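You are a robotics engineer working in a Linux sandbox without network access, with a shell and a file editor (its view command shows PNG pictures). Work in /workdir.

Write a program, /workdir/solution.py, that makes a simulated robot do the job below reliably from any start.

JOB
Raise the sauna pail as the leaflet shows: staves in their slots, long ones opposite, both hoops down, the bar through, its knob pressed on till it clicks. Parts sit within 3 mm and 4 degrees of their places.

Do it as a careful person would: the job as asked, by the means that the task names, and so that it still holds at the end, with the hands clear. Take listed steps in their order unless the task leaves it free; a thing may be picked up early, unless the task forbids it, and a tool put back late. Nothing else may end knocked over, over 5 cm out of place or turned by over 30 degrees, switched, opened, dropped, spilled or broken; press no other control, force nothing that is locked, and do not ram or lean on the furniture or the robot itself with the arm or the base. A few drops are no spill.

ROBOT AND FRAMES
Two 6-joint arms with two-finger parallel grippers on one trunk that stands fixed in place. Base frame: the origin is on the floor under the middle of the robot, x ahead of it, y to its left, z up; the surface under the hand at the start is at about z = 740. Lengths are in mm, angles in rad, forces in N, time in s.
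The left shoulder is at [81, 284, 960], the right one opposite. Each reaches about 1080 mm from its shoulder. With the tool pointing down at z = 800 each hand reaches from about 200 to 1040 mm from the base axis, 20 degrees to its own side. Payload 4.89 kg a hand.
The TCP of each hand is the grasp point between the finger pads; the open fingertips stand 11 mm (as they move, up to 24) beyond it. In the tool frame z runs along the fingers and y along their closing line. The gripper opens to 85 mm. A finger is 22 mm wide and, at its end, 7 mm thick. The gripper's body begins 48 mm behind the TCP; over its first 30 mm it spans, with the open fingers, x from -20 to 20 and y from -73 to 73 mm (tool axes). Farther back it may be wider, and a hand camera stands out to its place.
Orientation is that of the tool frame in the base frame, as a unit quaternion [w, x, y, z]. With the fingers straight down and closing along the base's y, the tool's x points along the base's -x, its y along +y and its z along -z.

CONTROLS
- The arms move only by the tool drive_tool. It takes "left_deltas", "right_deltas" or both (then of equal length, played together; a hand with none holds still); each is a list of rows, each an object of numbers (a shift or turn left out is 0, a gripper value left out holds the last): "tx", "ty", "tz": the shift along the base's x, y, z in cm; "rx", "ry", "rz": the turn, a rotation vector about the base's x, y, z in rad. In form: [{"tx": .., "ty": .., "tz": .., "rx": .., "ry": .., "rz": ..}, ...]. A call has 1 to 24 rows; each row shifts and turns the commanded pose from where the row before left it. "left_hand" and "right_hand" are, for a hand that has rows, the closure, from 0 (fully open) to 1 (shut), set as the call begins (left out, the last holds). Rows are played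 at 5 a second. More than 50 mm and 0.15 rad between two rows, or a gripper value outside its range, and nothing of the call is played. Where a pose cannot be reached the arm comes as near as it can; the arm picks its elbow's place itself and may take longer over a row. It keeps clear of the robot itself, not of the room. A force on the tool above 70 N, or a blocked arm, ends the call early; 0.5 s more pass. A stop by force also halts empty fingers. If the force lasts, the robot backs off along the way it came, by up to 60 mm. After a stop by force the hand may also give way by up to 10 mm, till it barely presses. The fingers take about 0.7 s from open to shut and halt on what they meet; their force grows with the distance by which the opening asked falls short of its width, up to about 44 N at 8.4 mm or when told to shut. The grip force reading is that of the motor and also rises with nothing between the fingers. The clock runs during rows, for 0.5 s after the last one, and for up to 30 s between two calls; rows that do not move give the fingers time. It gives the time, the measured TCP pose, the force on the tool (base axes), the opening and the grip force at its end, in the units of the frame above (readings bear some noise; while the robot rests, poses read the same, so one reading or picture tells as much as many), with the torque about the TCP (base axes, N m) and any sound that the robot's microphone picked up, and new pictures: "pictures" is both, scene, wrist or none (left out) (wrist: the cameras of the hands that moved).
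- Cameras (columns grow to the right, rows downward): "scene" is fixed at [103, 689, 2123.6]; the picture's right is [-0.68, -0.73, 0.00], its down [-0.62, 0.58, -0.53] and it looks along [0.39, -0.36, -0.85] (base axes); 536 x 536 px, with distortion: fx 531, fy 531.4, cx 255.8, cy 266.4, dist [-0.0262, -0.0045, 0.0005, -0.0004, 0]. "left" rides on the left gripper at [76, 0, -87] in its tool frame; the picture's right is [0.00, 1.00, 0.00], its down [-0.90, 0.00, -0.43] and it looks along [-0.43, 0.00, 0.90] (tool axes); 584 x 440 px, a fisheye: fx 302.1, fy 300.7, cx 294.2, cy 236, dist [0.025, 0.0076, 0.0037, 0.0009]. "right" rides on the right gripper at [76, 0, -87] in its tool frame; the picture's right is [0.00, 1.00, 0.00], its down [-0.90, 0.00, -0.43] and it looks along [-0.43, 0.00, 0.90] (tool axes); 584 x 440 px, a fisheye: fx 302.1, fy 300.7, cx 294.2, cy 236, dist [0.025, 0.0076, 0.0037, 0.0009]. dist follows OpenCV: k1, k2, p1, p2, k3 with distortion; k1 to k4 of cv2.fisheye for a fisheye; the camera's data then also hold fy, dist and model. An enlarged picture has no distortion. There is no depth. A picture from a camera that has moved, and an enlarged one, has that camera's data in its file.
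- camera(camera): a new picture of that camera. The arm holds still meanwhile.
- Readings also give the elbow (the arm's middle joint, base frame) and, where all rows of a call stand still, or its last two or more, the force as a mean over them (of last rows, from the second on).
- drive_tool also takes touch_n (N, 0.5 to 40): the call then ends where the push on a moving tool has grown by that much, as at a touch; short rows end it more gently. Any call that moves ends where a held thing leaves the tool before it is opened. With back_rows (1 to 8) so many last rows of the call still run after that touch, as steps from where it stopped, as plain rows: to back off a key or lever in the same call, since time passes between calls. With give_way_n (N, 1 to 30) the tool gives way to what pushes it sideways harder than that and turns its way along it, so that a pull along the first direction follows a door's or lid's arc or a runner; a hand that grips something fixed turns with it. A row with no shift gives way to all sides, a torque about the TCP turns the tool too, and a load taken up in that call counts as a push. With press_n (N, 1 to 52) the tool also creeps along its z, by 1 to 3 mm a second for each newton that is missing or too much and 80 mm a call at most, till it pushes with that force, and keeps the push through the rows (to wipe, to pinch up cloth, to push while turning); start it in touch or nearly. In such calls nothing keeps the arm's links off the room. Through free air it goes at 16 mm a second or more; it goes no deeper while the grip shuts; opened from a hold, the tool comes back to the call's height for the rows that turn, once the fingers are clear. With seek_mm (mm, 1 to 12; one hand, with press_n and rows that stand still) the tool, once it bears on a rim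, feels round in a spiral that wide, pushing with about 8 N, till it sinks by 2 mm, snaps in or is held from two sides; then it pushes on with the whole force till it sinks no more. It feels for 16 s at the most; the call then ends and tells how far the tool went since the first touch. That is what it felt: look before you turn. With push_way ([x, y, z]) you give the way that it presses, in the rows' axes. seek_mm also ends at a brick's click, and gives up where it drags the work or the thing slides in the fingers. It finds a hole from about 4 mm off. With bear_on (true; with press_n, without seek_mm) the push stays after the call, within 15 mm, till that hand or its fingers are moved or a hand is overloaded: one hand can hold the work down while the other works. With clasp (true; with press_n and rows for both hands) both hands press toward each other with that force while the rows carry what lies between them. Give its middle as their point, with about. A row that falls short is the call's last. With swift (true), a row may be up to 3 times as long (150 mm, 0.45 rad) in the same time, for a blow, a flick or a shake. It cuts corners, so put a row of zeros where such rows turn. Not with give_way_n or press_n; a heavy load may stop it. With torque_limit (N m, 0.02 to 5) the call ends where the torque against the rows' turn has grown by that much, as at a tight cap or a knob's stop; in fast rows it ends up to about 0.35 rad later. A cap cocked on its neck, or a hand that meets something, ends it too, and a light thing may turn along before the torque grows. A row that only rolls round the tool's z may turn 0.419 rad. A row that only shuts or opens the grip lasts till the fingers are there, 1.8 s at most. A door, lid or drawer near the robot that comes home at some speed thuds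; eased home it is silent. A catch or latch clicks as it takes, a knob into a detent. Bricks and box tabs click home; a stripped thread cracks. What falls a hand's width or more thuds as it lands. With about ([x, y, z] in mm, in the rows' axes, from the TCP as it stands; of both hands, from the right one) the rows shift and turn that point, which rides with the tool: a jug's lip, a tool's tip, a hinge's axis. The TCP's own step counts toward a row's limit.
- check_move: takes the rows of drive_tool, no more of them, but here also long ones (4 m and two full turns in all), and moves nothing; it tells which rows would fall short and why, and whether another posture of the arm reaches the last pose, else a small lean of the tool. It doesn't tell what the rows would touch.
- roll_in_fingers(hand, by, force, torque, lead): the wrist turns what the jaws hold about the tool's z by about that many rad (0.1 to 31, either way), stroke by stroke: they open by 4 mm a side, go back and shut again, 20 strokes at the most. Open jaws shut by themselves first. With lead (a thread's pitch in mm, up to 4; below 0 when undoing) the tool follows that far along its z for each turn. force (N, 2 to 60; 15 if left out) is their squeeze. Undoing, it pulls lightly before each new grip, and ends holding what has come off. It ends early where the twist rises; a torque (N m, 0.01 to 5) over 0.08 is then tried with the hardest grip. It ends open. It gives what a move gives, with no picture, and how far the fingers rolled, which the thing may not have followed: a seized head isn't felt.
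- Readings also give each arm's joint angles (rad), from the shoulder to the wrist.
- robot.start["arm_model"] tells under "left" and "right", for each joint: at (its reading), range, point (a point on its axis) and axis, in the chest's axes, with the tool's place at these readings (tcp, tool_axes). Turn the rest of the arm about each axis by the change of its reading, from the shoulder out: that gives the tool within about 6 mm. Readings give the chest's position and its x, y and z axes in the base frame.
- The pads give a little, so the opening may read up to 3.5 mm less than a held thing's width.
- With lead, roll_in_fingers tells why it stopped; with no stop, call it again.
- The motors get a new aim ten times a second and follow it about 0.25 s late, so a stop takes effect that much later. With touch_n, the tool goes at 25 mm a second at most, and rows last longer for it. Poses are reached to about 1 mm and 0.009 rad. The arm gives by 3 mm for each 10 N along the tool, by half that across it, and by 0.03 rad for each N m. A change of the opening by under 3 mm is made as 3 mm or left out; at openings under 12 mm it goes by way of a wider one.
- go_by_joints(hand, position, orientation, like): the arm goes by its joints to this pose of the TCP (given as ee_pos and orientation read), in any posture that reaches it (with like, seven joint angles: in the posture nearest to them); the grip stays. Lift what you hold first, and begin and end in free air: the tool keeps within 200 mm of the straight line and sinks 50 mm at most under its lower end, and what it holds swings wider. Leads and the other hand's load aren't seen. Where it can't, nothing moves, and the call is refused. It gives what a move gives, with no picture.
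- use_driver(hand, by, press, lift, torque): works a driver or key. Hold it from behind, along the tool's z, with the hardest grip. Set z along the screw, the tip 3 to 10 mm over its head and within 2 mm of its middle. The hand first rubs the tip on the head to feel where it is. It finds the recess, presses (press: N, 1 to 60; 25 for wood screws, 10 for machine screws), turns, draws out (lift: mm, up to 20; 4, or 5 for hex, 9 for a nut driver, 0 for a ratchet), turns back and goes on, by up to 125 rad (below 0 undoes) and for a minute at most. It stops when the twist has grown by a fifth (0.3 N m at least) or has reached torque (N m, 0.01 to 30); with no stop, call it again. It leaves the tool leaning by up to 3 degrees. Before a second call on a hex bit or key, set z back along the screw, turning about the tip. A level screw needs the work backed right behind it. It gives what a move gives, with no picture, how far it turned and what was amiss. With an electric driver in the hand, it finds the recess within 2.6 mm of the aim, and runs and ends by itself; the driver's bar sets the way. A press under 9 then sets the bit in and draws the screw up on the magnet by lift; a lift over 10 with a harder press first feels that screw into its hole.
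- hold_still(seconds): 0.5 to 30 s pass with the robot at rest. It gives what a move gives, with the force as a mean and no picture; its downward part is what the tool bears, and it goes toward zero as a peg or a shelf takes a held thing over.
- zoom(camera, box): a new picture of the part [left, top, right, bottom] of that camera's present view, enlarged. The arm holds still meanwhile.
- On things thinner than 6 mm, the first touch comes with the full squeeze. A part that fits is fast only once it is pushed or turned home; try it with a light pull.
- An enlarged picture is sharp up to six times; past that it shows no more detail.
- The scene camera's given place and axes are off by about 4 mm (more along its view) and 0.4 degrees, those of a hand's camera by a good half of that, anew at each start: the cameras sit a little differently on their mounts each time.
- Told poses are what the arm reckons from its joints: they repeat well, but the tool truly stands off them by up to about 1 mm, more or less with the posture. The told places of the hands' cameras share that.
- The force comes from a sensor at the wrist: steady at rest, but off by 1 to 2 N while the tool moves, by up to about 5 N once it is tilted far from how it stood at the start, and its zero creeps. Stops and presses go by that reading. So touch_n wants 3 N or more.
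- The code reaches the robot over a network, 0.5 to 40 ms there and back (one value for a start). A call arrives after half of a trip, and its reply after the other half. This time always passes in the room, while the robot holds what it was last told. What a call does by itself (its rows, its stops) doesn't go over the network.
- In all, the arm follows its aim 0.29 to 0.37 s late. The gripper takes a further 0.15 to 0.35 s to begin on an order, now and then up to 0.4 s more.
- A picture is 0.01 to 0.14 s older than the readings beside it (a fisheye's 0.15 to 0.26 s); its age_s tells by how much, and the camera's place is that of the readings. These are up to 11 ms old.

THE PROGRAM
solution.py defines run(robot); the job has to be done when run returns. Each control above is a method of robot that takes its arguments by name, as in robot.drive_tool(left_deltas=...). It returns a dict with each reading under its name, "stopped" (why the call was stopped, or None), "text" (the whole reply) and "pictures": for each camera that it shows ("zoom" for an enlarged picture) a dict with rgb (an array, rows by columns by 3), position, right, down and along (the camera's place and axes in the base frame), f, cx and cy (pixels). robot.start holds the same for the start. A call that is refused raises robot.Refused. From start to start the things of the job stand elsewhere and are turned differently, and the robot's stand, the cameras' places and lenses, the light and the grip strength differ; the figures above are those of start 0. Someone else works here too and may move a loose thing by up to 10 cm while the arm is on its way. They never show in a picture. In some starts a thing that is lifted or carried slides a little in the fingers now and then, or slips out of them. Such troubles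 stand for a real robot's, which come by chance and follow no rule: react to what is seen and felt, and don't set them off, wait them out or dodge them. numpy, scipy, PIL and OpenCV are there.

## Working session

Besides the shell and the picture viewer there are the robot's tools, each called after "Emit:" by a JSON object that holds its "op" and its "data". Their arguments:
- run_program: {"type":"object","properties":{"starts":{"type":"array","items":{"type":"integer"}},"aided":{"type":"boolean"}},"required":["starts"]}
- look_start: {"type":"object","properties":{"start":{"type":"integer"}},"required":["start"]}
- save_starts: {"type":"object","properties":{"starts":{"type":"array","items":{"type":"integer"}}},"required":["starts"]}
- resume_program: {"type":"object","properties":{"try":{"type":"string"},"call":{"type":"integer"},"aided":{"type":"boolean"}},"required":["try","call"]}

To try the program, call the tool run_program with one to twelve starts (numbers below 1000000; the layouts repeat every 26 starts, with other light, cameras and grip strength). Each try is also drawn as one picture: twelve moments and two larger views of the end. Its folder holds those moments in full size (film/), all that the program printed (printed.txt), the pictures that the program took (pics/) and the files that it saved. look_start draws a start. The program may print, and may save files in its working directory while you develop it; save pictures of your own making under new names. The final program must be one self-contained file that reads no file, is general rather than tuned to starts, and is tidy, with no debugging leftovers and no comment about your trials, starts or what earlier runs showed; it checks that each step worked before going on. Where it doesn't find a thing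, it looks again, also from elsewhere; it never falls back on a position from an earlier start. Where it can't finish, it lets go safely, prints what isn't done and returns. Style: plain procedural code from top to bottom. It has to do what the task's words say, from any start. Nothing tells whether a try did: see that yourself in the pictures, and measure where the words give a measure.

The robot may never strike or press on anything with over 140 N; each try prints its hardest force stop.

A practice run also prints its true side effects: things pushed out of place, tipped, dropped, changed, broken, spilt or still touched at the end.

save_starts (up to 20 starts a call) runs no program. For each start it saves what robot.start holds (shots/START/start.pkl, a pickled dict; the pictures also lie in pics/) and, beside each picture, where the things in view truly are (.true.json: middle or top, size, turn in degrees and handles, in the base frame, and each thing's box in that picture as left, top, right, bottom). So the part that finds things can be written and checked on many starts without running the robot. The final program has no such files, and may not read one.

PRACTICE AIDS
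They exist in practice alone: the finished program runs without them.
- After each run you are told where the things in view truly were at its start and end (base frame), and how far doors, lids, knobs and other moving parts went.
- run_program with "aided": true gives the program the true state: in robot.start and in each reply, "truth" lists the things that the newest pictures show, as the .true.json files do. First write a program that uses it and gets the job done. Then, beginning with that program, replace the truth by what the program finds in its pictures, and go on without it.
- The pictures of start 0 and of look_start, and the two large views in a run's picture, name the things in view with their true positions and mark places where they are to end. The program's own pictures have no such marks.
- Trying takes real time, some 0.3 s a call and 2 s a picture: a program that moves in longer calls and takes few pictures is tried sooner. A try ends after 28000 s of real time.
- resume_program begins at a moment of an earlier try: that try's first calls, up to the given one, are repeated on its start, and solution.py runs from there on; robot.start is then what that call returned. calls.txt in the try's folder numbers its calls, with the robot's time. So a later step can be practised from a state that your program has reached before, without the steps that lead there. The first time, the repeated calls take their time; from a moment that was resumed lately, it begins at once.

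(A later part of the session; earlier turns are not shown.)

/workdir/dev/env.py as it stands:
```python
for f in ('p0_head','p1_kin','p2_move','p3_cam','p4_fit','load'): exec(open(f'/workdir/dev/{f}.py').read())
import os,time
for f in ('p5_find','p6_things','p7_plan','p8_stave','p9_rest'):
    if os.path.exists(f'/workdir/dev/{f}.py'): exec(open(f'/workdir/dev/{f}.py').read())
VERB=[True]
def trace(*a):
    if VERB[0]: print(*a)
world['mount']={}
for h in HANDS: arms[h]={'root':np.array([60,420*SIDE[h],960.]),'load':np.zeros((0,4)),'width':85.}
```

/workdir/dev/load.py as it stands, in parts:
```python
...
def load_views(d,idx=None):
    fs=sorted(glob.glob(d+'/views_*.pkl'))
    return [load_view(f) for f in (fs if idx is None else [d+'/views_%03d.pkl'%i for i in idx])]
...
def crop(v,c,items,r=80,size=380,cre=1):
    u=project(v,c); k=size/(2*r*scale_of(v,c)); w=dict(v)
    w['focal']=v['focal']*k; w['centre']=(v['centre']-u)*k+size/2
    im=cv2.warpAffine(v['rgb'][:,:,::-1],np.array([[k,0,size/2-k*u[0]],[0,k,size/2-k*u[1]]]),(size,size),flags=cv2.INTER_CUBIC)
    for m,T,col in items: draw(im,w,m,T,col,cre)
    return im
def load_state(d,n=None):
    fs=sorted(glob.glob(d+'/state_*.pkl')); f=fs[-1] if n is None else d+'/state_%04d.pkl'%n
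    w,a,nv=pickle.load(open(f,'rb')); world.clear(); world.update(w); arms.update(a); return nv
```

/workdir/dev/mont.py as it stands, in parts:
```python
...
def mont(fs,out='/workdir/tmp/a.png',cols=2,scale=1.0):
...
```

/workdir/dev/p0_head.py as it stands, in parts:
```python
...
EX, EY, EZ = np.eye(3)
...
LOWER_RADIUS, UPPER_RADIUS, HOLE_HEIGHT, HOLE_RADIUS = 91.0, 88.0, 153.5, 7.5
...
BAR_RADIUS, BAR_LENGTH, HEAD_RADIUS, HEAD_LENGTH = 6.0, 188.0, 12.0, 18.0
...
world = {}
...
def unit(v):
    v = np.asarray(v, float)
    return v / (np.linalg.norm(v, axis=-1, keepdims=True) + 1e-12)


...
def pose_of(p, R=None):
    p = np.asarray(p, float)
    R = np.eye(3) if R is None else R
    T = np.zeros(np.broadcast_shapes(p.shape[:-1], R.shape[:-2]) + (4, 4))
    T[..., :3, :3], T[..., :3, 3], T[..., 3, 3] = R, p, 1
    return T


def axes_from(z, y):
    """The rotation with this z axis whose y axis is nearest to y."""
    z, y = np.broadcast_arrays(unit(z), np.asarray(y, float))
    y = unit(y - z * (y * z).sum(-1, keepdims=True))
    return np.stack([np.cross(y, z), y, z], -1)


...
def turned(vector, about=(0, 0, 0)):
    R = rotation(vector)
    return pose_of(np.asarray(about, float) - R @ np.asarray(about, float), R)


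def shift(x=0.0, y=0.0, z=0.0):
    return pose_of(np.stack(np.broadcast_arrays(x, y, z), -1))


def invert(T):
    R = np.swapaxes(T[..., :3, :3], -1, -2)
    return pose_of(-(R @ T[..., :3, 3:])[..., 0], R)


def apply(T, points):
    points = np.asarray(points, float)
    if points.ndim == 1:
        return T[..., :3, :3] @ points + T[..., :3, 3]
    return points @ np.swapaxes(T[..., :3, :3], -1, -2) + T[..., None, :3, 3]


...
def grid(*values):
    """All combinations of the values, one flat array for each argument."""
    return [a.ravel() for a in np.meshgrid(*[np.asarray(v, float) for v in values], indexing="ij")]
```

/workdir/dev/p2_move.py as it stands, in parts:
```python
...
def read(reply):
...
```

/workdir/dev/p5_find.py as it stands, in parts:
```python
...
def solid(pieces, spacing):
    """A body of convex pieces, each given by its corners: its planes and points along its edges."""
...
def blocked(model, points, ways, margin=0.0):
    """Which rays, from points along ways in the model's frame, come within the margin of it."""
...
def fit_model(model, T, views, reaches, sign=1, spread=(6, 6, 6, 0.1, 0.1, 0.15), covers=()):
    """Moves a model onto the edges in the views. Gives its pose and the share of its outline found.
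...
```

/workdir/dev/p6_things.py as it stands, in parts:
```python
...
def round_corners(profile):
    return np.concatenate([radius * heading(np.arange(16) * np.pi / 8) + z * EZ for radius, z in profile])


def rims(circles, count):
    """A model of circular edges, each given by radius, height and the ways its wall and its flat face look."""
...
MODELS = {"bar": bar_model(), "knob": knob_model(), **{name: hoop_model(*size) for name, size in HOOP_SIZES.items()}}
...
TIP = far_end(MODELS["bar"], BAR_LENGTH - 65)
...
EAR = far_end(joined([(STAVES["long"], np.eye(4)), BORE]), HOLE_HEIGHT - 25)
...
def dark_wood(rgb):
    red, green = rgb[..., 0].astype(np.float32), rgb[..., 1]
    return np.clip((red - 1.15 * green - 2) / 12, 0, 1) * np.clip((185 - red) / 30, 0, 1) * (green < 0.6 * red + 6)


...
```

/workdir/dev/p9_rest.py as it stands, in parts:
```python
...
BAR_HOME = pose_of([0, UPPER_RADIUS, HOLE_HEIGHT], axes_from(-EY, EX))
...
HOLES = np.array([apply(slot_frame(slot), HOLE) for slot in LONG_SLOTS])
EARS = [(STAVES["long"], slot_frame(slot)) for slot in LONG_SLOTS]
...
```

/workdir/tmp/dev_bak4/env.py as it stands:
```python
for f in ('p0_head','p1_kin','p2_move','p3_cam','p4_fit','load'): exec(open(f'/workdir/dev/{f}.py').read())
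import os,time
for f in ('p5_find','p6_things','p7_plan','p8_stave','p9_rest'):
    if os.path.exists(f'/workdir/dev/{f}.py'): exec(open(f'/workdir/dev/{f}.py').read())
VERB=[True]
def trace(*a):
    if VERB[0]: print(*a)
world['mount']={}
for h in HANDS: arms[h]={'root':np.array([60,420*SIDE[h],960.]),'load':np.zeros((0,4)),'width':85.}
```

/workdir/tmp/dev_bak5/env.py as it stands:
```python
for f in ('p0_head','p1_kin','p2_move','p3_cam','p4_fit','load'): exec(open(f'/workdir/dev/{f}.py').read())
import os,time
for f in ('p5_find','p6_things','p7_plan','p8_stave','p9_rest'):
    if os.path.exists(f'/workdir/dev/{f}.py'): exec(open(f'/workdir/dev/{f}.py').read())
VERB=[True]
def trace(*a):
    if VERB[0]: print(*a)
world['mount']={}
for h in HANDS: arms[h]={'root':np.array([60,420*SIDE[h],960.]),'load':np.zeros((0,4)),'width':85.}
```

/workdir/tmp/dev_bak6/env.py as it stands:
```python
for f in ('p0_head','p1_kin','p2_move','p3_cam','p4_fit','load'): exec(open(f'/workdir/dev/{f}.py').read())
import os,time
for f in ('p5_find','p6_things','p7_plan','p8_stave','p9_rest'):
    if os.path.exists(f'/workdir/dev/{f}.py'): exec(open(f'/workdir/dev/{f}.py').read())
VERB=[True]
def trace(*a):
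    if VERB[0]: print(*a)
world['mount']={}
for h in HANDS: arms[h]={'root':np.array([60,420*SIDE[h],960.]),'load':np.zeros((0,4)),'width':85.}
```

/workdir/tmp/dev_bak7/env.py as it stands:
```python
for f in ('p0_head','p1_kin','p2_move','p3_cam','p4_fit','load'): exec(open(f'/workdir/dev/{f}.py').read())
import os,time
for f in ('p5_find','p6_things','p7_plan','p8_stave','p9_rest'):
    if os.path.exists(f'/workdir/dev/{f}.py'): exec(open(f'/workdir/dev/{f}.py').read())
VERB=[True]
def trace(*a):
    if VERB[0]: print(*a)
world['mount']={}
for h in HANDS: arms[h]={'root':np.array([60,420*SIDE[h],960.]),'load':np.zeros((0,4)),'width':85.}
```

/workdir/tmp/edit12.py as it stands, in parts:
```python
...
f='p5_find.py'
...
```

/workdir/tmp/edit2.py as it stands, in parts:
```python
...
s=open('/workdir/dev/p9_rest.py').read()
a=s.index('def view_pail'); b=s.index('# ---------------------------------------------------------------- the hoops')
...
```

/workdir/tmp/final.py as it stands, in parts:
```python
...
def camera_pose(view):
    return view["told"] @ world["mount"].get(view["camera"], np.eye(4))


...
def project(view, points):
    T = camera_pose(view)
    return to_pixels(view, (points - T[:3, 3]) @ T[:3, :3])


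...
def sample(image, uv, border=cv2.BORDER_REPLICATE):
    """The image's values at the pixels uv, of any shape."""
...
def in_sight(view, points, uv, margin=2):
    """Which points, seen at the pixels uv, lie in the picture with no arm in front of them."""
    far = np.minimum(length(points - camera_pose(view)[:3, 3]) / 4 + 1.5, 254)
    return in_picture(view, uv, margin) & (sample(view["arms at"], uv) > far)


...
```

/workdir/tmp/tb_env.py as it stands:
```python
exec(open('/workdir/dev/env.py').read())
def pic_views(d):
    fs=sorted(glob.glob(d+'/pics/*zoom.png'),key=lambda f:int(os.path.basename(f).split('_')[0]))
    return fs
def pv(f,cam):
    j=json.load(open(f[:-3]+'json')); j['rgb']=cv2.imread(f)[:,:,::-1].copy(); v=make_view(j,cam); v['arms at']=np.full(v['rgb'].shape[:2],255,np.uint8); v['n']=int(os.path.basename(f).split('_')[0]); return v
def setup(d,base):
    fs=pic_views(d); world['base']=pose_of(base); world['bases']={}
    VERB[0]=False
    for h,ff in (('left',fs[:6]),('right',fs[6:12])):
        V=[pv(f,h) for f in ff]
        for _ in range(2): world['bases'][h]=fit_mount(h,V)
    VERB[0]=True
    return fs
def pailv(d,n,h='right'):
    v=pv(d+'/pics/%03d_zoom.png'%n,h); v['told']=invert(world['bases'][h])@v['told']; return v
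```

```bash
cd /workdir && cat > tmp/tb3.py <<'E'
exec(open('/workdir/tmp/tb_env.py').read())
VERB[0]=False
def cases():
    for o in pickle.load(open('tmp/tips.pkl','rb')):
        world['mount']=o['mount']; world['bases']=o['bases']; V=load_views(o['d'],[o['n'],o['n']+1])
        for v in V: v['told']=invert(world['bases']['right'])@v['told']
        yield o['d'][-11:],o['n'],V,o['k'],o['off']
    d='/workdir/runs/028_start92'; setup(d,[710,-1.5,764]); VERB[0]=False
    for pair,y,z in (((856,858),14,3),((864,866),14,0),((872,874),14,3),((878,880),-24,0),((888,890),14,-17),((896,898),14,-21),((904,906),14,-27),((942,945),14,-36)):
        yield '92',pair[0],[pailv(d,n) for n in pair],0,np.array([0,y,z])
def shares(bar,V):
    points=apply(bar,np.stack(grid([-2.5,2.5],[-2.5,2.5],BAR_LENGTH-np.arange(4,65,3)),-1)); out=[]
    for v in V:
        uv=project(v,points); seen=in_sight(v,points,uv)
        for cover,pose in EARS: seen&=~blocked(cover,apply(invert(pose),points),(camera_pose(v)[:3,3]-points)@pose[:3,:3],1.0)
        c=sample(v['rgb'],uv)[seen]
        out.append((dark_wood(c).mean(),np.median(c,0)) if seen.any() else (1,np.zeros(3)))
    return out
if __name__=='__main__':
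  R=[]
  for name,n,V,k,off in cases():
    guess=BAR_HOME@shift(z=UPPER_RADIUS-BAR_LENGTH-HOLES[k,1]-off[1]); spread=(1.5,1.5,2,0.03,0.03,0.001)
    fits=[fit_model(TIP, guess @ turned(sag * guess[0, :3]), V, (4, 2.5, 1.5, 1.0), -0.7, spread, EARS) for sag in 0.025*np.arange(-5,10)]
    R.append((name,n,k,off,[(g,apply(T,BAR_LENGTH*EZ)-HOLES[k],shares(T,V),T) for T,g in fits]))
  pickle.dump(R,open('tmp/tips_fit.pkl','wb'))
E
time python3 tmp/tb3.py; cat > tmp/tb4.py <<'E'
import pickle,numpy as np
np.set_printoptions(precision=2,suppress=True,linewidth=200)
R=pickle.load(open('/workdir/tmp/tips_fit.pkl','rb'))
best=[];marg=[]
for name,n,k,off,F in R:
    sc=np.array([g*(0.5+0.5*min(s[0] for s in sh)) for g,p,sh,T in F]); b=F[sc.argmax()]
    far=[s for s,f in zip(sc,F) if abs(f[1][2]-b[1][2])>3.5]
    best.append((b[0],min(s[0] for s in b[2]),sc.max(),sc.max()-max(far),max(far)))
    if abs(b[1][2]-off[2])>1.5 or best[-1][1]<0.6 or best[-1][3]<0.08: print(name,n,k,off,'->',b[1],np.array(best[-1]),[(round(float(s[0]),2),s[1]) for s in b[2]])
print(np.percentile(np.array(best),[0,2,10,50,90,100],axis=0))
E
python3 tmp/tb4.py
```

```text
024_start53 347 0 [  1.34 -23.77  -0.97] -> [  1.09 -23.53   1.97] [0.66 0.79 0.59 0.23 0.36] [(0.79, array([117.5,  68. ,  53.5])), (0.85, array([80.5, 38.5, 24.5]))]
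024_start55 279 0 [-1.03 12.78 -1.31] -> [-1.69 12.71  1.09] [0.66 1.   0.66 0.1  0.56] [(1.0, array([104. ,  54.5,  38.5])), (1.0, array([74., 35., 21.]))]
024_start55 281 0 [ -0.87 -24.25  -1.18] -> [ -1.19 -24.08   1.42] [0.62 0.79 0.56 0.25 0.31] [(0.82, array([81., 40., 24.])), (0.79, array([116.5,  70. ,  56. ]))]
024_start55 283 1 [ 0.14 14.43 -0.2 ] -> [ 0.18 14.47 -1.97] [0.76 0.91 0.73 0.15 0.58] [(0.91, array([131.5,  71.5,  51. ])), (1.0, array([76., 36., 23.]))]
024_start55 289 1 [ -0.94 -16.86   0.86] -> [ -0.64 -16.91  -1.46] [0.72 0.89 0.68 0.21 0.46] [(0.96, array([79. , 35.5, 21.5])), (0.89, array([119.,  66.,  50.]))]
024_start56 353 0 [ -2.65 -25.15  13.37] -> [ -1.63 -25.74   2.68] [0.6  0.78 0.54 0.02 0.51] [(0.78, array([88.5, 56. , 52. ])), (1.0, array([69., 36., 24.]))]
024_start57 277 0 [ -0.9  -24.65   1.23] -> [ -0.86 -24.74   0.99] [0.64 0.56 0.5  0.07 0.44] [(0.85, array([87., 46., 30.])), (0.56, array([95.5, 63.5, 56.5]))]
024_start60 248 0 [-0.27 12.82  1.7 ] -> [-1.15 12.7   4.29] [0.69 1.   0.69 0.1  0.6 ] [(1.0, array([86.5, 43.5, 28.5])), (1.0, array([63., 28., 15.]))]
024_start60 250 0 [ -1.54 -23.42   1.55] -> [ -1.21 -23.59  -1.3 ] [0.6  0.82 0.55 0.11 0.44] [(0.82, array([66., 30., 17.])), (0.88, array([83. , 46. , 33.5]))]
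024_start60 252 1 [ 0.64 14.22 -3.48] -> [ 0.27 14.16 -1.53] [0.8  1.   0.8  0.31 0.49] [(1.0, array([97.5, 50. , 35. ])), (1.0, array([69., 32., 17.]))]
024_start61 264 1 [  0.93 -16.84   0.79] -> [  1.2  -16.98  -1.79] [0.76 0.92 0.73 0.26 0.48] [(1.0, array([76.5, 34. , 20.5])), (0.92, array([126.5,  58. ,  38. ]))]
025_start62 235 0 [-1.74 13.88 -1.16] -> [-1.33 13.84  1.08] [0.7  1.   0.7  0.29 0.41] [(1.0, array([88.5, 46.5, 35.5])), (1.0, array([71., 34., 22.]))]
025_start62 241 1 [ -0.55 -17.63   1.44] -> [ -0.29 -17.71  -0.92] [0.77 0.99 0.76 0.32 0.45] [(0.99, array([64.5, 29.5, 17. ])), (1.0, array([96.5, 47.5, 34. ]))]
025_start63 245 1 [ -0.29 -17.57   1.12] -> [ -0.15 -17.7   -1.05] [0.78 0.98 0.77 0.33 0.44] [(0.98, array([47.5, 22. , 11. ])), (1.0, array([92.5, 45.5, 29.5]))]
025_start66 241 0 [ -2.19 -23.33  19.1 ] -> [ -0.22 -24.87   1.86] [0.67 0.81 0.61 0.26 0.35] [(0.82, array([94.5, 49. , 33.5])), (0.81, array([113.,  70.,  59.]))]
025_start66 245 0 [-0.91 13.45  1.01] -> [-0.55 13.64 -0.76] [0.76 0.96 0.74 0.04 0.71] [(1.0, array([73. , 38.5, 27.5])), (0.96, array([93. , 51.5, 40. ]))]
025_start66 251 1 [ -0.16 -17.39  -1.78] -> [ -0.39 -17.14   0.3 ] [0.75 0.98 0.75 0.32 0.42] [(0.98, array([112.5,  57. ,  40.5])), (1.0, array([63.5, 31. , 20. ]))]
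025_start67 243 0 [ 1.64 13.22  1.47] -> [ 1.65 13.54 -0.83] [0.77 1.   0.77 0.19 0.57] [(1.0, array([84., 43., 29.])), (1.0, array([48.5, 21.5, 12. ]))]
025_start67 249 1 [ -0.01 -18.11  -0.18] -> [  0.26 -18.85  -2.9 ] [0.76 1.   0.76 0.16 0.6 ] [(1.0, array([55.5, 24. , 11.5])), (1.0, array([81. , 36. , 21.5]))]
025_start68 254 1 [ 0.02 14.3  -0.8 ] -> [-0.46 14.34  2.06] [0.8  1.   0.8  0.33 0.47] [(1.0, array([107.5,  57.5,  41.5])), (1.0, array([73. , 34.5, 21.5]))]
025_start68 260 1 [ 0.59 -8.52  3.63] -> [ 0.88 -8.38  0.97] [0.78 1.   0.78 0.06 0.72] [(1.0, array([65. , 29.5, 16. ])), (1.0, array([111. ,  57.5,  40. ]))]
025_start68 264 1 [ 0.04 -9.04  5.22] -> [-0.44 -8.93  7.89] [0.72 1.   0.72 0.15 0.57] [(1.0, array([65., 31., 18.])), (1.0, array([114.5,  59.5,  40.5]))]
025_start68 266 1 [ 0.38 14.71  0.58] -> [ 0.15 14.55  3.77] [0.76 1.   0.76 0.23 0.53] [(1.0, array([109.5,  59. ,  42. ])), (1.0, array([61. , 28.5, 17. ]))]
025_start68 268 1 [-1.58 -8.27  1.41] -> [-1.89 -8.34  4.27] [0.71 1.   0.71 0.15 0.56] [(1.0, array([61. , 28.5, 17. ])), (1.0, array([106.5,  57. ,  40.5]))]
025_start69 263 0 [ 0.15 12.51  1.75] -> [ 1.29 12.61 -1.04] [0.73 1.   0.73 0.26 0.47] [(1.0, array([91. , 48.5, 33.5])), (1.0, array([59. , 29. , 18.5]))]
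025_start69 265 0 [ -0.96 -24.59  -1.9 ] -> [ -1.36 -24.44   0.78] [0.63 0.97 0.62 0.24 0.39] [(0.97, array([69., 36., 21.])), (1.0, array([91. , 55.5, 43.5]))]
025_start69 269 1 [ -0.33 -18.11  -0.12] -> [ -0.83 -17.95   2.63] [0.78 0.99 0.77 0.31 0.46] [(0.99, array([63., 30., 18.])), (1.0, array([101.5,  50.5,  33. ]))]
025_start70 261 0 [ 0.77 14.34 -1.92] -> [ 0.8  14.36 -1.95] [0.77 1.   0.77 0.07 0.7 ] [(1.0, array([58., 27., 17.])), (1.0, array([67.5, 36. , 28. ]))]
025_start70 267 1 [ 1.2  13.84 -3.53] -> [ 0.85 13.72 -1.52] [0.78 1.   0.78 0.3  0.48] [(1.0, array([93.5, 47. , 34. ])), (1.0, array([61.5, 29. , 17. ]))]
025_start70 269 1 [-1.45 14.15 -1.63] -> [-1.22 14.18 -1.76] [0.84 1.   0.84 0.05 0.79] [(1.0, array([61. , 27. , 14.5])), (1.0, array([96.5, 50. , 36.5]))]
025_start70 273 1 [-1.54 13.8   1.43] -> [-1.69 13.7   3.5 ] [0.78 1.   0.78 0.09 0.69] [(1.0, array([57., 26., 15.])), (1.0, array([93.5, 51. , 37. ]))]
025_start71 246 1 [-1.34 14.02  0.8 ] -> [-1.19 14.16 -1.82] [0.81 0.95 0.78 0.29 0.49] [(0.95, array([123. ,  67.5,  48. ])), (1.0, array([72. , 34. , 19.5]))]
025_start71 248 1 [ -0.08 -17.98  -1.5 ] -> [ -0.41 -17.63   0.2 ] [0.78 0.99 0.77 0.37 0.4 ] [(1.0, array([75. , 36. , 20.5])), (0.99, array([110. ,  54.5,  34.5]))]
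025_start73 231 0 [ 0.74 13.    3.01] -> [ 0.7  13.4  -2.13] [0.71 1.   0.71 0.08 0.64] [(1.0, array([87.5, 48. , 36. ])), (1.0, array([58. , 28. , 18.5]))]
026_start74 306 0 [-0.26 13.82 -2.29] -> [-0.58 13.67 -0.72] [0.73 0.76 0.64 0.18 0.46] [(1.0, array([69.5, 38. , 28. ])), (0.76, array([104. ,  60. ,  49.5]))]
026_start74 308 0 [ -0.62 -24.31  -0.62] -> [ -0.88 -24.37  -0.62] [0.59 0.49 0.44 0.1  0.34] [(0.49, array([106.,  72.,  67.])), (0.95, array([62. , 32.5, 24.5]))]
026_start74 310 1 [-0.14 14.13  0.03] -> [ 0.72 14.13  0.54] [0.76 0.55 0.59 0.12 0.47] [(1.0, array([79., 41., 30.])), (0.55, array([124. ,  75.5,  62.5]))]
026_start75 243 1 [  1.08 -17.41   0.22] -> [  1.47 -17.39  -1.42] [0.64 0.92 0.61 0.22 0.4 ] [(0.92, array([57.5, 28. , 18. ])), (0.95, array([79., 39., 30.]))]
026_start77 267 0 [  0.39 -25.17  -2.16] -> [ -0.2  -25.38  -2.15] [0.59 0.75 0.52 0.07 0.45] [(0.81, array([61. , 29.5, 18. ])), (0.75, array([106.,  61.,  45.]))]
026_start78 246 1 [ -1.16 -17.1   15.93] -> [  0.81 -18.63  -0.68] [0.73 0.89 0.69 0.14 0.54] [(0.99, array([61. , 31.5, 23. ])), (0.89, array([85. , 43.5, 32. ]))]
026_start78 254 1 [ -2.15 -17.05  16.35] -> [ -0.06 -18.18  -0.11] [0.73 0.8  0.65 0.08 0.58] [(0.98, array([62., 33., 23.])), (0.8, array([92.5, 51. , 40. ]))]
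026_start78 260 1 [ -2.88 -16.51  15.61] -> [ -0.78 -17.72  -2.55] [0.72 0.72 0.62 0.13 0.49] [(0.72, array([97.5, 58. , 52.5])), (0.98, array([58. , 30. , 21.5]))]
026_start79 309 0 [  0.21 -23.81  -1.64] -> [ -0.16 -23.56  -1.62] [0.64 0.7  0.54 0.07 0.47] [(0.98, array([54. , 28.5, 17.5])), (0.7, array([67.5, 39.5, 31. ]))]
026_start79 311 1 [ 0.48 15.15 -1.71] -> [-0.52 15.18 -1.  ] [0.71 0.6  0.56 0.12 0.44] [(0.6, array([86., 52., 42.])), (1.0, array([62., 34., 21.]))]
026_start80 237 0 [ 0.04 14.26 -0.18] -> [ 0.6  14.38 -2.21] [0.71 1.   0.71 0.16 0.54] [(1.0, array([102.5,  56. ,  41.5])), (1.0, array([61., 30., 20.]))]
026_start80 239 0 [ -0.11 -24.23   1.3 ] -> [  0.12 -24.25  -0.27] [0.73 0.98 0.73 0.31 0.42] [(0.98, array([56.5, 25. , 17. ])), (0.98, array([86., 43., 28.]))]
026_start81 231 0 [-3.04 12.25 10.96] -> [-2.63 12.66  0.51] [0.66 1.   0.66 0.19 0.47] [(1.0, array([96. , 52.5, 40.5])), (1.0, array([74. , 36.5, 24.5]))]
026_start81 235 0 [ 0.05 13.5  10.22] -> [ 1.26 14.38  0.23] [0.77 1.   0.77 0.29 0.48] [(1.0, array([83. , 45. , 35.5])), (1.0, array([77.5, 39. , 27. ]))]
026_start81 245 1 [ -2.44 -17.    17.03] -> [ -0.65 -18.07  -0.71] [0.69 0.97 0.68 0.04 0.64] [(0.98, array([74. , 36.5, 27. ])), (0.97, array([106.,  60.,  51.]))]
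026_start81 247 1 [ 1.25 13.94  5.15] -> [ 1.   13.84  7.29] [0.76 0.99 0.76 0.   0.76] [(0.99, array([105. ,  58. ,  45.5])), (1.0, array([73., 36., 25.]))]
026_start81 249 1 [-0.76 14.06  0.92] -> [-1.14 13.9   3.08] [0.75 0.94 0.73 0.25 0.48] [(1.0, array([74., 38., 26.])), (0.94, array([111.5,  63. ,  49.5]))]
026_start82 279 0 [ 1.88 13.97 -1.11] -> [ 1.72 13.79  0.95] [0.67 1.   0.67 0.14 0.53] [(1.0, array([77.5, 40.5, 27. ])), (1.0, array([53.5, 25. , 13. ]))]
026_start82 283 0 [  0.68 -24.66  -0.14] -> [  0.59 -25.2    1.52] [0.7  0.98 0.7  0.25 0.45] [(0.98, array([77. , 45.5, 35.5])), (1.0, array([57.5, 26.5, 14. ]))]
026_start84 265 0 [-3.25 14.55  1.49] -> [-1.88 14.7  -1.3 ] [0.72 1.   0.72 0.26 0.46] [(1.0, array([85.5, 43.5, 28. ])), (1.0, array([56.5, 27.5, 17. ]))]
026_start84 267 0 [ 1.39 13.69 -2.18] -> [ 0.88 13.61  0.8 ] [0.79 1.   0.79 0.34 0.45] [(1.0, array([67., 34., 21.])), (1.0, array([96., 52., 36.]))]
026_start84 269 0 [  0.84 -24.51  -2.32] -> [  0.52 -24.18   1.32] [0.65 0.85 0.6  0.22 0.38] [(0.85, array([89., 56., 43.])), (1.0, array([62., 32., 20.]))]
026_start84 271 1 [ 1.21 13.78  1.68] -> [ 1.2  13.78  1.71] [0.81 0.99 0.81 0.07 0.73] [(1.0, array([72., 37., 23.])), (0.99, array([77.5, 43. , 30.5]))]
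026_start84 273 1 [ -0.29 -17.76  -0.65] -> [  0.08 -17.86  -2.71] [0.71 0.89 0.67 0.12 0.55] [(0.89, array([91.5, 45. , 32. ])), (1.0, array([59.5, 28. , 16. ]))]
026_start85 267 0 [  0.09 -24.78  -2.29] -> [  0.09 -25.11  -2.32] [0.72 0.98 0.72 0.03 0.69] [(0.98, array([64.5, 28.5, 15. ])), (1.0, array([74.5, 37.5, 25.5]))]
026_start85 271 1 [-1.16 13.56  3.65] -> [-0.88 13.8   1.19] [0.8 1.  0.8 0.3 0.5] [(1.0, array([68., 30., 17.])), (1.0, array([103.,  54.,  38.]))]
026_start85 273 1 [ 1.21 14.41 -3.58] -> [ 0.7  14.34  0.63] [0.8  1.   0.8  0.03 0.77] [(1.0, array([103.5,  51. ,  33.5])), (1.0, array([65.5, 29. , 17. ]))]
026_start85 275 1 [-0.91 -9.17  3.95] -> [-0.32 -9.23  1.38] [0.75 1.   0.75 0.18 0.58] [(1.0, array([69. , 31.5, 18.5])), (1.0, array([112. ,  59.5,  40. ]))]
026_start85 281 1 [ 2.17 14.03 -1.76] -> [ 1.8  13.91  1.21] [0.81 1.   0.81 0.29 0.51] [(1.0, array([104. ,  52.5,  36. ])), (1.0, array([68.5, 32. , 19. ]))]
92 942 0 [  0  14 -36] -> [  4.04  19.37 -44.  ] [0.78 1.   0.78 0.3  0.48] [(1.0, array([81. , 42.5, 31. ])), (1.0, array([68. , 32.5, 20. ]))]
[[0.57 0.49 0.44 0.   0.31]
 [0.6  0.6  0.53 0.04 0.33]
 [0.64 0.8  0.6  0.1  0.4 ]
 [0.75 0.99 0.73 0.25 0.47]
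 [0.81 1.   0.81 0.34 0.6 ]
 [0.86 1.   0.86 0.39 0.79]]
real	0m35.266s
user	0m35.159s
sys	0m0.264s
```

```bash
cd /workdir && cat > tmp/tb5.py <<'E'
exec(open('/workdir/tmp/tb_env.py').read())
R={(r[0],r[1]):r for r in pickle.load(open('tmp/tips_fit.pkl','rb'))}
O={(o['d'][-11:],o['n']):o for o in pickle.load(open('tmp/tips.pkl','rb'))}
ims=[]
for key in (('024_start55',283),('025_start68',254),('026_start84',267),('026_start85',273)):
    o=O[key]; world['mount']=o['mount']; world['bases']=o['bases']; V=load_views(o['d'],[o['n'],o['n']+1])
    for v in V: v['told']=invert(world['bases']['right'])@v['told']
    F=R[key][4]; print(key,o['off'],o['g'],[(round(float(f[0]),2),round(float(f[1][2]),1)) for f in F[2:9]])
    T=max(F,key=lambda f:f[0]*(0.5+0.5*min(s[0] for s in f[2])))[3]
    v=max(V,key=lambda v:-camera_pose(v)[2,3])
    ims.append(crop(v,apply(T,165*EZ),[(TIP,T,(0,255,255))],40,420))
mont(ims,'tmp/a.png',4,1.0)
E
python3 tmp/tb5.py
```

```text
('024_start55', 283) [ 0.14 14.43 -0.2 ] 0.77 [(0.68, 14.3), (0.66, 12.8), (0.63, 4.2), (0.74, -0.3), (0.76, -2.0), (0.68, -11.4), (0.68, -15.2)]
('025_start68', 254) [ 0.02 14.3  -0.8 ] 0.81 [(0.68, 16.1), (0.63, 9.9), (0.8, 2.1), (0.76, 1.7), (0.79, -1.3), (0.66, -9.5), (0.66, -13.4)]
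('026_start84', 267) [ 1.39 13.69 -2.18] 0.78 [(0.6, 15.6), (0.62, 9.3), (0.79, 0.8), (0.72, 0.5), (0.78, -2.0), (0.51, -10.1), (0.51, -15.4)]
('026_start85', 273) [ 1.21 14.41 -3.58] 0.77 [(0.71, 14.9), (0.67, 7.7), (0.8, 0.6), (0.76, 0.3), (0.77, -3.3), (0.7, -10.7), (0.66, -14.2)]
```

View /workdir/tmp/a.png

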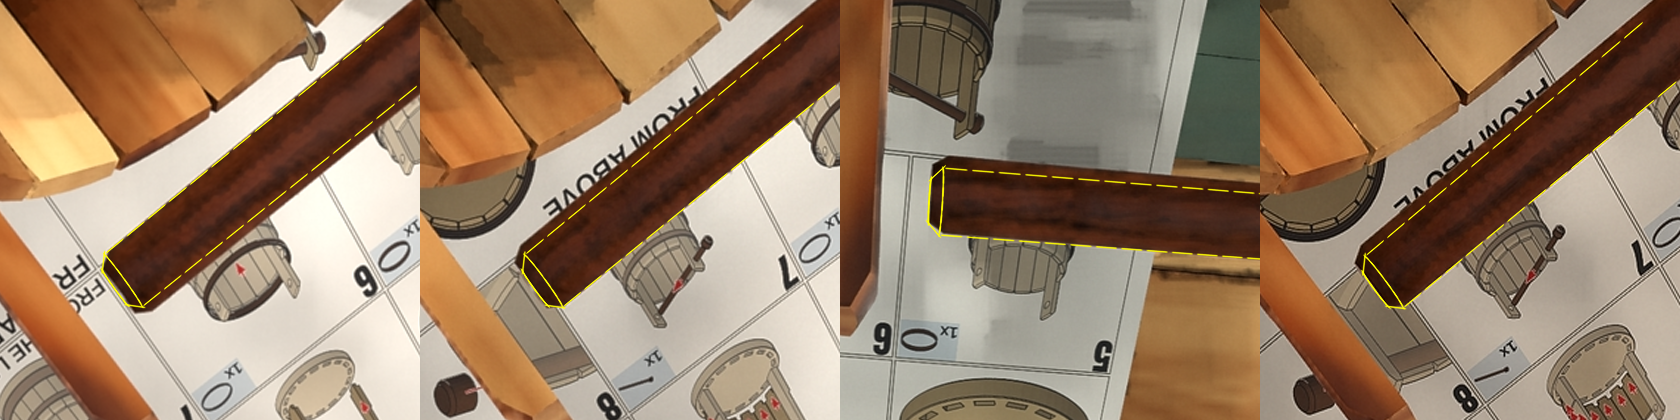

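```bash
cd /workdir && cat > tmp/tb6.py <<'E'
exec(open('/workdir/tmp/tb_env.py').read())
R={(r[0],r[1]):r for r in pickle.load(open('tmp/tips_fit.pkl','rb'))}
out=[]; ims=[]
for o in pickle.load(open('tmp/tips.pkl','rb')):
    if o['off'][1]<10: continue
    world['mount']=o['mount']; world['bases']=o['bases']; V=load_views(o['d'],[o['n'],o['n']+1])
    for v in V: v['told']=invert(world['bases']['right'])@v['told']
    T=max(R[(o['d'][-11:],o['n'])][4],key=lambda f:f[0]*(0.5+0.5*min(s[0] for s in f[2])))[3]
    row=[]
    for v in sorted(V,key=lambda v:camera_pose(v)[2,3]):
        c=apply(T,np.arange(160,182,1.5)[:,None]*EZ); n=unit(np.cross(T[:3,2],c.mean(0)-camera_pose(v)[:3,3]))
        s=np.arange(-12,12.01,0.2); P=c[:,None]+s[None,:,None]*n
        g=np.median(sample(v['rgb'],project(v,P)).astype(float)[...,1],0); dg=np.gradient(gaussian_filter(g,1))
        a=s[(np.where((s>-10)&(s<-3.5),-dg,-9)).argmax()]; b=s[(np.where((s<10)&(s>3.5),dg,-9)).argmax()]
        row.append(b-a)
    out.append((o['k'],*row))
    if len(ims)<8 and len(out)%20==1: ims+=[crop(v,apply(T,170*EZ),[(TIP,T,(0,255,255))],25,300) for v in V]
out=np.array(out)
for k in (0,1): print(k,np.percentile(out[out[:,0]==k,1:],[10,25,50,75,90],axis=0).T)
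mont(ims,'tmp/a.png',4,1.0)
E
python3 tmp/tb6.py
```

```text
0 [[13.6 13.8 13.8 13.8 14. ]
 [13.2 13.4 13.4 13.6 13.8]]
1 [[13.8 13.8 13.8 14.  14.2]
 [12.8 12.8 12.8 13.  13. ]]
```

View /workdir/tmp/a.png

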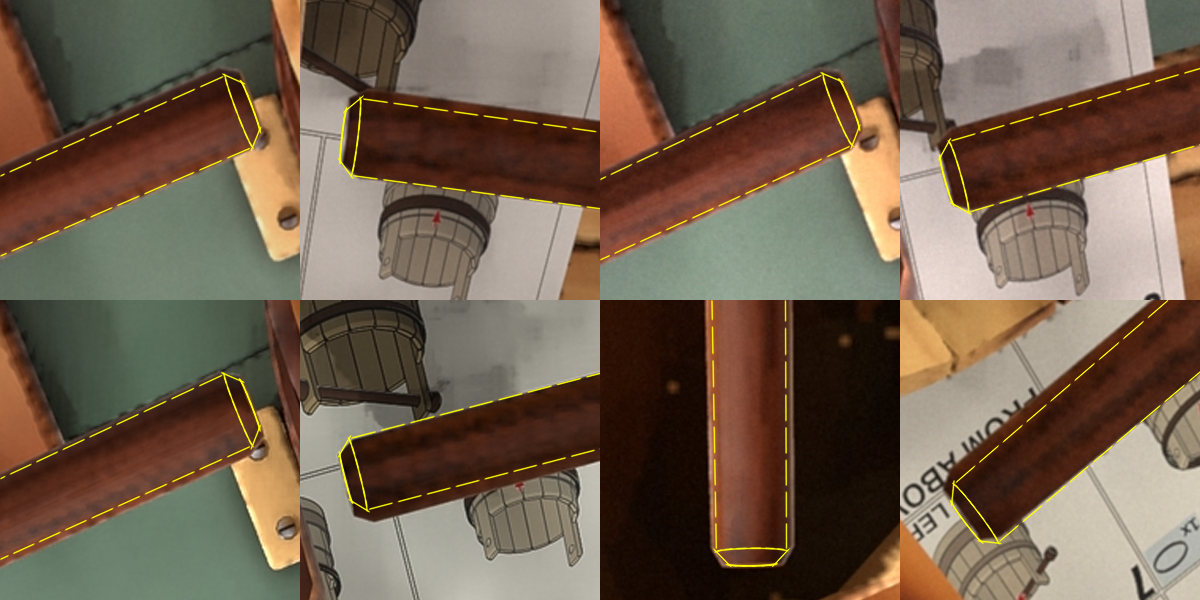

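```bash
cd /workdir && grep -n "BAR_RADIUS\|HEAD_RADIUS\|HOLE_RADIUS\|MOUTH_RADIUS" dev/p*.py | cut -c1-170; sed -n 180,203p dev/p6_things.py; cat > tmp/tb7.py <<'E'
exec(open('/workdir/tmp/tb_env.py').read())
import re
VERB[0]=False
C=[]
for d in sorted(glob.glob('/workdir/runs/026_start*'))[:8]:
    L=open(d+'/log.txt').read(); m=re.findall(r'bar views (\d+) ([\d.]+) head \[([^\]]*)\]',L)
    if not m: continue
    load_state(d); n=int(m[0][0]); V=load_views(d,[n,n+1,n+2])
    for v in V: v['told']=invert(world['bases'][v['camera']])@v['told']
    C.append((dict(world['mount']),V,np.array(m[0][2].split(),float)))
def model(R=7,L=188,H=12,HL=18,c=2,hc=3,hc0=3):
    shaft=[(R,0),(R,L-c),(R-c,L)]; head=[(H-hc0,0),(H,-hc0-1e-3),(H,hc-HL),(H-hc,-HL)]
    return solid([round_corners(shaft),round_corners(head)],5.0)
def test(**kw):
    M=model(**kw); out=[]
    for mount,V,head in C:
        world['mount']=mount
        T,g=fit_model(M,pose_of(head,BAR_HOME[:3,:3]),V,(3,1.8,1.0,1.0),-0.7,(6,6,6,0.05,0.05,0.001),EARS); out.append((g,*T[:3,3]))
    print(kw,np.mean(out,0).round(3).tolist())
for R in (6,6.5,6.8,7,7.2,7.5): test(R=R)
for H in (12,12.5,13,13.5): test(H=H)
for HL in (16,17,18,19,20): test(H=13,HL=HL)
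for L in (186,187,188,189,190): test(H=13,L=L)
for hc in (1,2,3,4): test(H=13,hc=hc)
for hc in (0,1,2,3): test(H=13,hc0=hc)
E
python3 tmp/tb7.py
```

```text
dev/p0_head.py:29:LOWER_RADIUS, UPPER_RADIUS, HOLE_HEIGHT, HOLE_RADIUS = 91.0, 88.0, 153.5, 7.5
dev/p0_head.py:39:BAR_RADIUS, BAR_LENGTH, HEAD_RADIUS, HEAD_LENGTH = 6.0, 188.0, 12.0, 18.0
dev/p0_head.py:40:KNOB_RADIUS, KNOB_LENGTH, MOUTH_RADIUS = 13.0, 20.0, 7.5
dev/p6_things.py:29:    shaft = [(BAR_RADIUS, 0), (BAR_RADIUS, BAR_LENGTH - 2), (BAR_RADIUS - 2, BAR_LENGTH)]
dev/p6_things.py:30:    head = [(HEAD_RADIUS - 3, 0), (HEAD_RADIUS, -3), (HEAD_RADIUS, 3 - HEAD_LENGTH), (HEAD_RADIUS - 3, -HEAD_LENGTH)]
dev/p6_things.py:36:    return joined([(solid([body], 3.0), np.eye(4)), (rims([(MOUTH_RADIUS, 0, -1, -1)], 16), np.eye(4))])
dev/p6_things.py:47:BORE = rims([(HOLE_RADIUS, -7, -1, -1), (HOLE_RADIUS, 3.8, -1, 1)], 16), pose_of(HOLE_HEIGHT * EZ, axes_from(EX, EY))
dev/p9_rest.py:20:    width, way = (2 * HEAD_RADIUS, 1) if name == "bar" else (2 * KNOB_RADIUS, -1)


def level_guesses(name, views, centre, half):
    """Poses in which a hoop, the bar or the knob may lie level in this area."""
    if name in HOOP_SIZES:
        inner, outer, height = HOOP_SIZES[name]
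        points = area(centre, half, TABLE + 0.7 * height)
        ring, beside = circle((inner + outer) / 2), circle(inner - 11, outer + 11)
        found = matches(mosaic(views, dark_wood, points), points, ring, beside, [0], 2)
        return [shift(z=-0.7 * height) @ T for score, T in found if score > 0.15]
    if name == "bar":
        points, along = area(centre, half, TABLE + 18), np.arange(-80, 101, 4)
        wanted = np.vstack([level_spots(along, [-3, 3]), level_spots([-97, -94, -91], np.arange(-9, 10, 2))])
        unwanted = np.vstack([level_spots(along, [-13, 13]), level_spots([-110, 109], np.arange(-9, 10, 1.5))])
        found = matches(mosaic(views, dark_wood, points), points, wanted, unwanted, np.arange(120) * np.pi / 60, 2)
        return [T @ pose_of([-85, 0, z], axes_from(EX, EY)) for score, T in found for z in (3, -8) if score > 0.25]
    found = []
    for level in (TABLE, TABLE + RACK_HEIGHT):
        points = area(centre, half, level + 14)
        found += matches(mosaic(views, dark_wood, points), points, circle(4, 8, 10), circle(21, 25), [0], 5)
    if "bar" in world["things"]:
        found = [(score, T) for score, T in found if depth_in(MODELS["bar"], world["things"]["bar"], T[:3, 3]) < -12]
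    least = max([0.3] + [score - 0.15 for score, _ in found])
    attitudes = [np.eye(3), np.diag([1.0, -1, -1])] + [axes_from(way, EZ) for way in heading(np.arange(12) * np.pi / 6)]
{'R': 6} [0.709, 0.127, 92.096, 152.601]
{'R': 6.5} [0.82, -0.071, 92.064, 152.443]
{'R': 6.8} [0.833, -0.206, 92.036, 152.504]
{'R': 7} [0.791, -0.287, 92.016, 152.546]
{'R': 7.2} [0.725, -0.401, 92.004, 152.581]
{'R': 7.5} [0.65, -0.097, 92.063, 152.702]
{'H': 12} [0.791, -0.287, 92.016, 152.546]
{'H': 12.5} [0.806, -0.136, 91.907, 152.441]
{'H': 13} [0.804, 0.043, 91.773, 152.418]
{'H': 13.5} [0.789, 0.22, 91.531, 152.346]
{'H': 13, 'HL': 16} [0.775, -0.298, 92.323, 152.589]
{'H': 13, 'HL': 17} [0.797, -0.012, 92.55, 152.431]
{'H': 13, 'HL': 18} [0.804, 0.043, 91.773, 152.418]
{'H': 13, 'HL': 19} [0.803, 0.003, 90.783, 152.452]
{'H': 13, 'HL': 20} [0.787, 0.115, 90.318, 152.406]
{'H': 13, 'L': 186} [0.796, 0.062, 91.808, 152.412]
{'H': 13, 'L': 187} [0.797, 0.069, 91.793, 152.416]
{'H': 13, 'L': 188} [0.804, 0.043, 91.773, 152.418]
{'H': 13, 'L': 189} [0.811, 0.041, 91.796, 152.423]
{'H': 13, 'L': 190} [0.801, 0.055, 91.872, 152.411]
{'H': 13, 'hc': 1} [0.779, 0.233, 91.067, 152.368]
{'H': 13, 'hc': 2} [0.798, 0.051, 91.004, 152.425]
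{'H': 13, 'hc': 3} [0.804, 0.043, 91.773, 152.418]
{'H': 13, 'hc': 4} [0.8, -0.186, 92.007, 152.507]
{'H': 13, 'hc0': 0} [0.815, -0.015, 91.694, 152.419]
{'H': 13, 'hc0': 1} [0.798, -0.02, 91.675, 152.459]
{'H': 13, 'hc0': 2} [0.799, -0.001, 91.727, 152.442]
{'H': 13, 'hc0': 3} [0.804, 0.043, 91.773, 152.418]
```

```bash
cd /workdir && python3 - <<'E'
s=open('tmp/tb7.py').read().split('for R in (6,')[0]+'''
B=dict(R=6.75,H=12.75,hc0=0)
for HL in (17,18,19,20):
  for L in (187,188,189,190): test(**B,HL=HL,L=L)
for R in (6.6,6.7,6.8,6.9): test(**dict(B,R=R,L=189))
for H in (12.4,12.7,13): test(**dict(B,H=H,L=189))
for hc in (2,3,4): test(**dict(B,hc=hc,L=189))
for hc0 in (0,1.5,3): test(**dict(B,hc0=hc0,L=189))
for c in (1.5,2,2.5,3): test(**dict(B,c=c,L=189))
for HR in (7,7.5,8,8.5):
  for HH in (152.5,153,153.5,154):
    BORE=rims([(HR,-7,-1,-1),(HR,3.8,-1,1)],32); out=[]
    for mount,V,head in C:
        world['mount']=mount
        for k in (0,1):
            E,g=max((fit_model(EAR,EARS[k][1]@turned(l*EY),V,(3,1.8,1.0),0,(0.3,0.3,0.7,0.01,0.02,0.015),[(MODELS['bar'],pose_of(head,BAR_HOME[:3,:3]))]) for l in (-0.02,0,0.02,0.04)),key=lambda f:f[1])
            out.append(fit_model(BORE,E@pose_of(HH*EZ,axes_from(EX,EY)),V,(1.0,),0,(0.01,)*3+(0.001,)*3,[(model(**B),pose_of(head,BAR_HOME[:3,:3]))])[1])
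    print('hole',HR,HH,round(np.mean(out),3))
'''
open('tmp/tb8.py','w').write(s)
E
python3 tmp/tb8.py | sed "s/'R': 6.75, //; s/'H': 12.75, //; s/'hc0': 0, //"
```

```text
{'HL': 17, 'L': 187} [0.865, -0.005, 92.832, 152.403]
{'HL': 17, 'L': 188} [0.861, -0.02, 92.824, 152.407]
{'HL': 17, 'L': 189} [0.868, -0.043, 92.804, 152.418]
{'HL': 17, 'L': 190} [0.88, -0.016, 92.809, 152.411]
{'HL': 18, 'L': 187} [0.857, -0.007, 91.824, 152.404]
{'HL': 18, 'L': 188} [0.866, -0.051, 91.801, 152.419]
{'HL': 18, 'L': 189} [0.879, -0.039, 91.811, 152.418]
{'HL': 18, 'L': 190} [0.864, -0.005, 91.919, 152.408]
{'HL': 19, 'L': 187} [0.867, -0.05, 90.804, 152.426]
{'HL': 19, 'L': 188} [0.874, -0.017, 90.815, 152.421]
{'HL': 19, 'L': 189} [0.869, 0.009, 90.925, 152.418]
{'HL': 19, 'L': 190} [0.852, -0.011, 90.855, 152.415]
{'HL': 20, 'L': 187} [0.881, -0.052, 89.81, 152.424]
{'HL': 20, 'L': 188} [0.868, 0.012, 89.927, 152.408]
{'HL': 20, 'L': 189} [0.85, 0.017, 90.482, 152.39]
{'HL': 20, 'L': 190} [0.842, 0.082, 90.531, 152.371]
{'R': 6.6, 'L': 189} [0.878, 0.006, 91.808, 152.388]
{'R': 6.7, 'L': 189} [0.883, -0.03, 91.806, 152.41]
{'R': 6.8, 'L': 189} [0.871, -0.027, 91.816, 152.421]
{'R': 6.9, 'L': 189} [0.852, -0.097, 91.806, 152.445]
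{'H': 12.4, 'L': 189} [0.879, -0.123, 91.907, 152.452]
{'H': 12.7, 'L': 189} [0.88, -0.062, 91.823, 152.425]
{'H': 13, 'L': 189} [0.878, 0.044, 91.741, 152.39]
{'hc': 2, 'L': 189} [0.865, 0.103, 91.226, 152.367]
{'hc': 3, 'L': 189} [0.879, -0.039, 91.811, 152.418]
{'hc': 4, 'L': 189} [0.871, -0.198, 92.209, 152.495]
{'L': 189} [0.879, -0.039, 91.811, 152.418]
{'hc0': 1.5, 'L': 189} [0.858, -0.027, 91.817, 152.418]
{'hc0': 3, 'L': 189} [0.865, -0.011, 91.853, 152.413]
{'c': 1.5, 'L': 189} [0.872, -0.033, 91.829, 152.419]
{'c': 2, 'L': 189} [0.879, -0.039, 91.811, 152.418]
{'c': 2.5, 'L': 189} [0.878, -0.065, 91.772, 152.425]
{'c': 3, 'L': 189} [0.872, -0.059, 91.771, 152.425]
hole 7 152.5 0.097
hole 7 153 0.121
hole 7 153.5 0.168
hole 7 154 0.234
hole 7.5 152.5 0.186
hole 7.5 153 0.236
hole 7.5 153.5 0.258
hole 7.5 154 0.275
hole 8 152.5 0.3
hole 8 153 0.318
hole 8 153.5 0.341
hole 8 154 0.335
hole 8.5 152.5 0.385
hole 8.5 153 0.368
hole 8.5 153.5 0.35
hole 8.5 154 0.337
```

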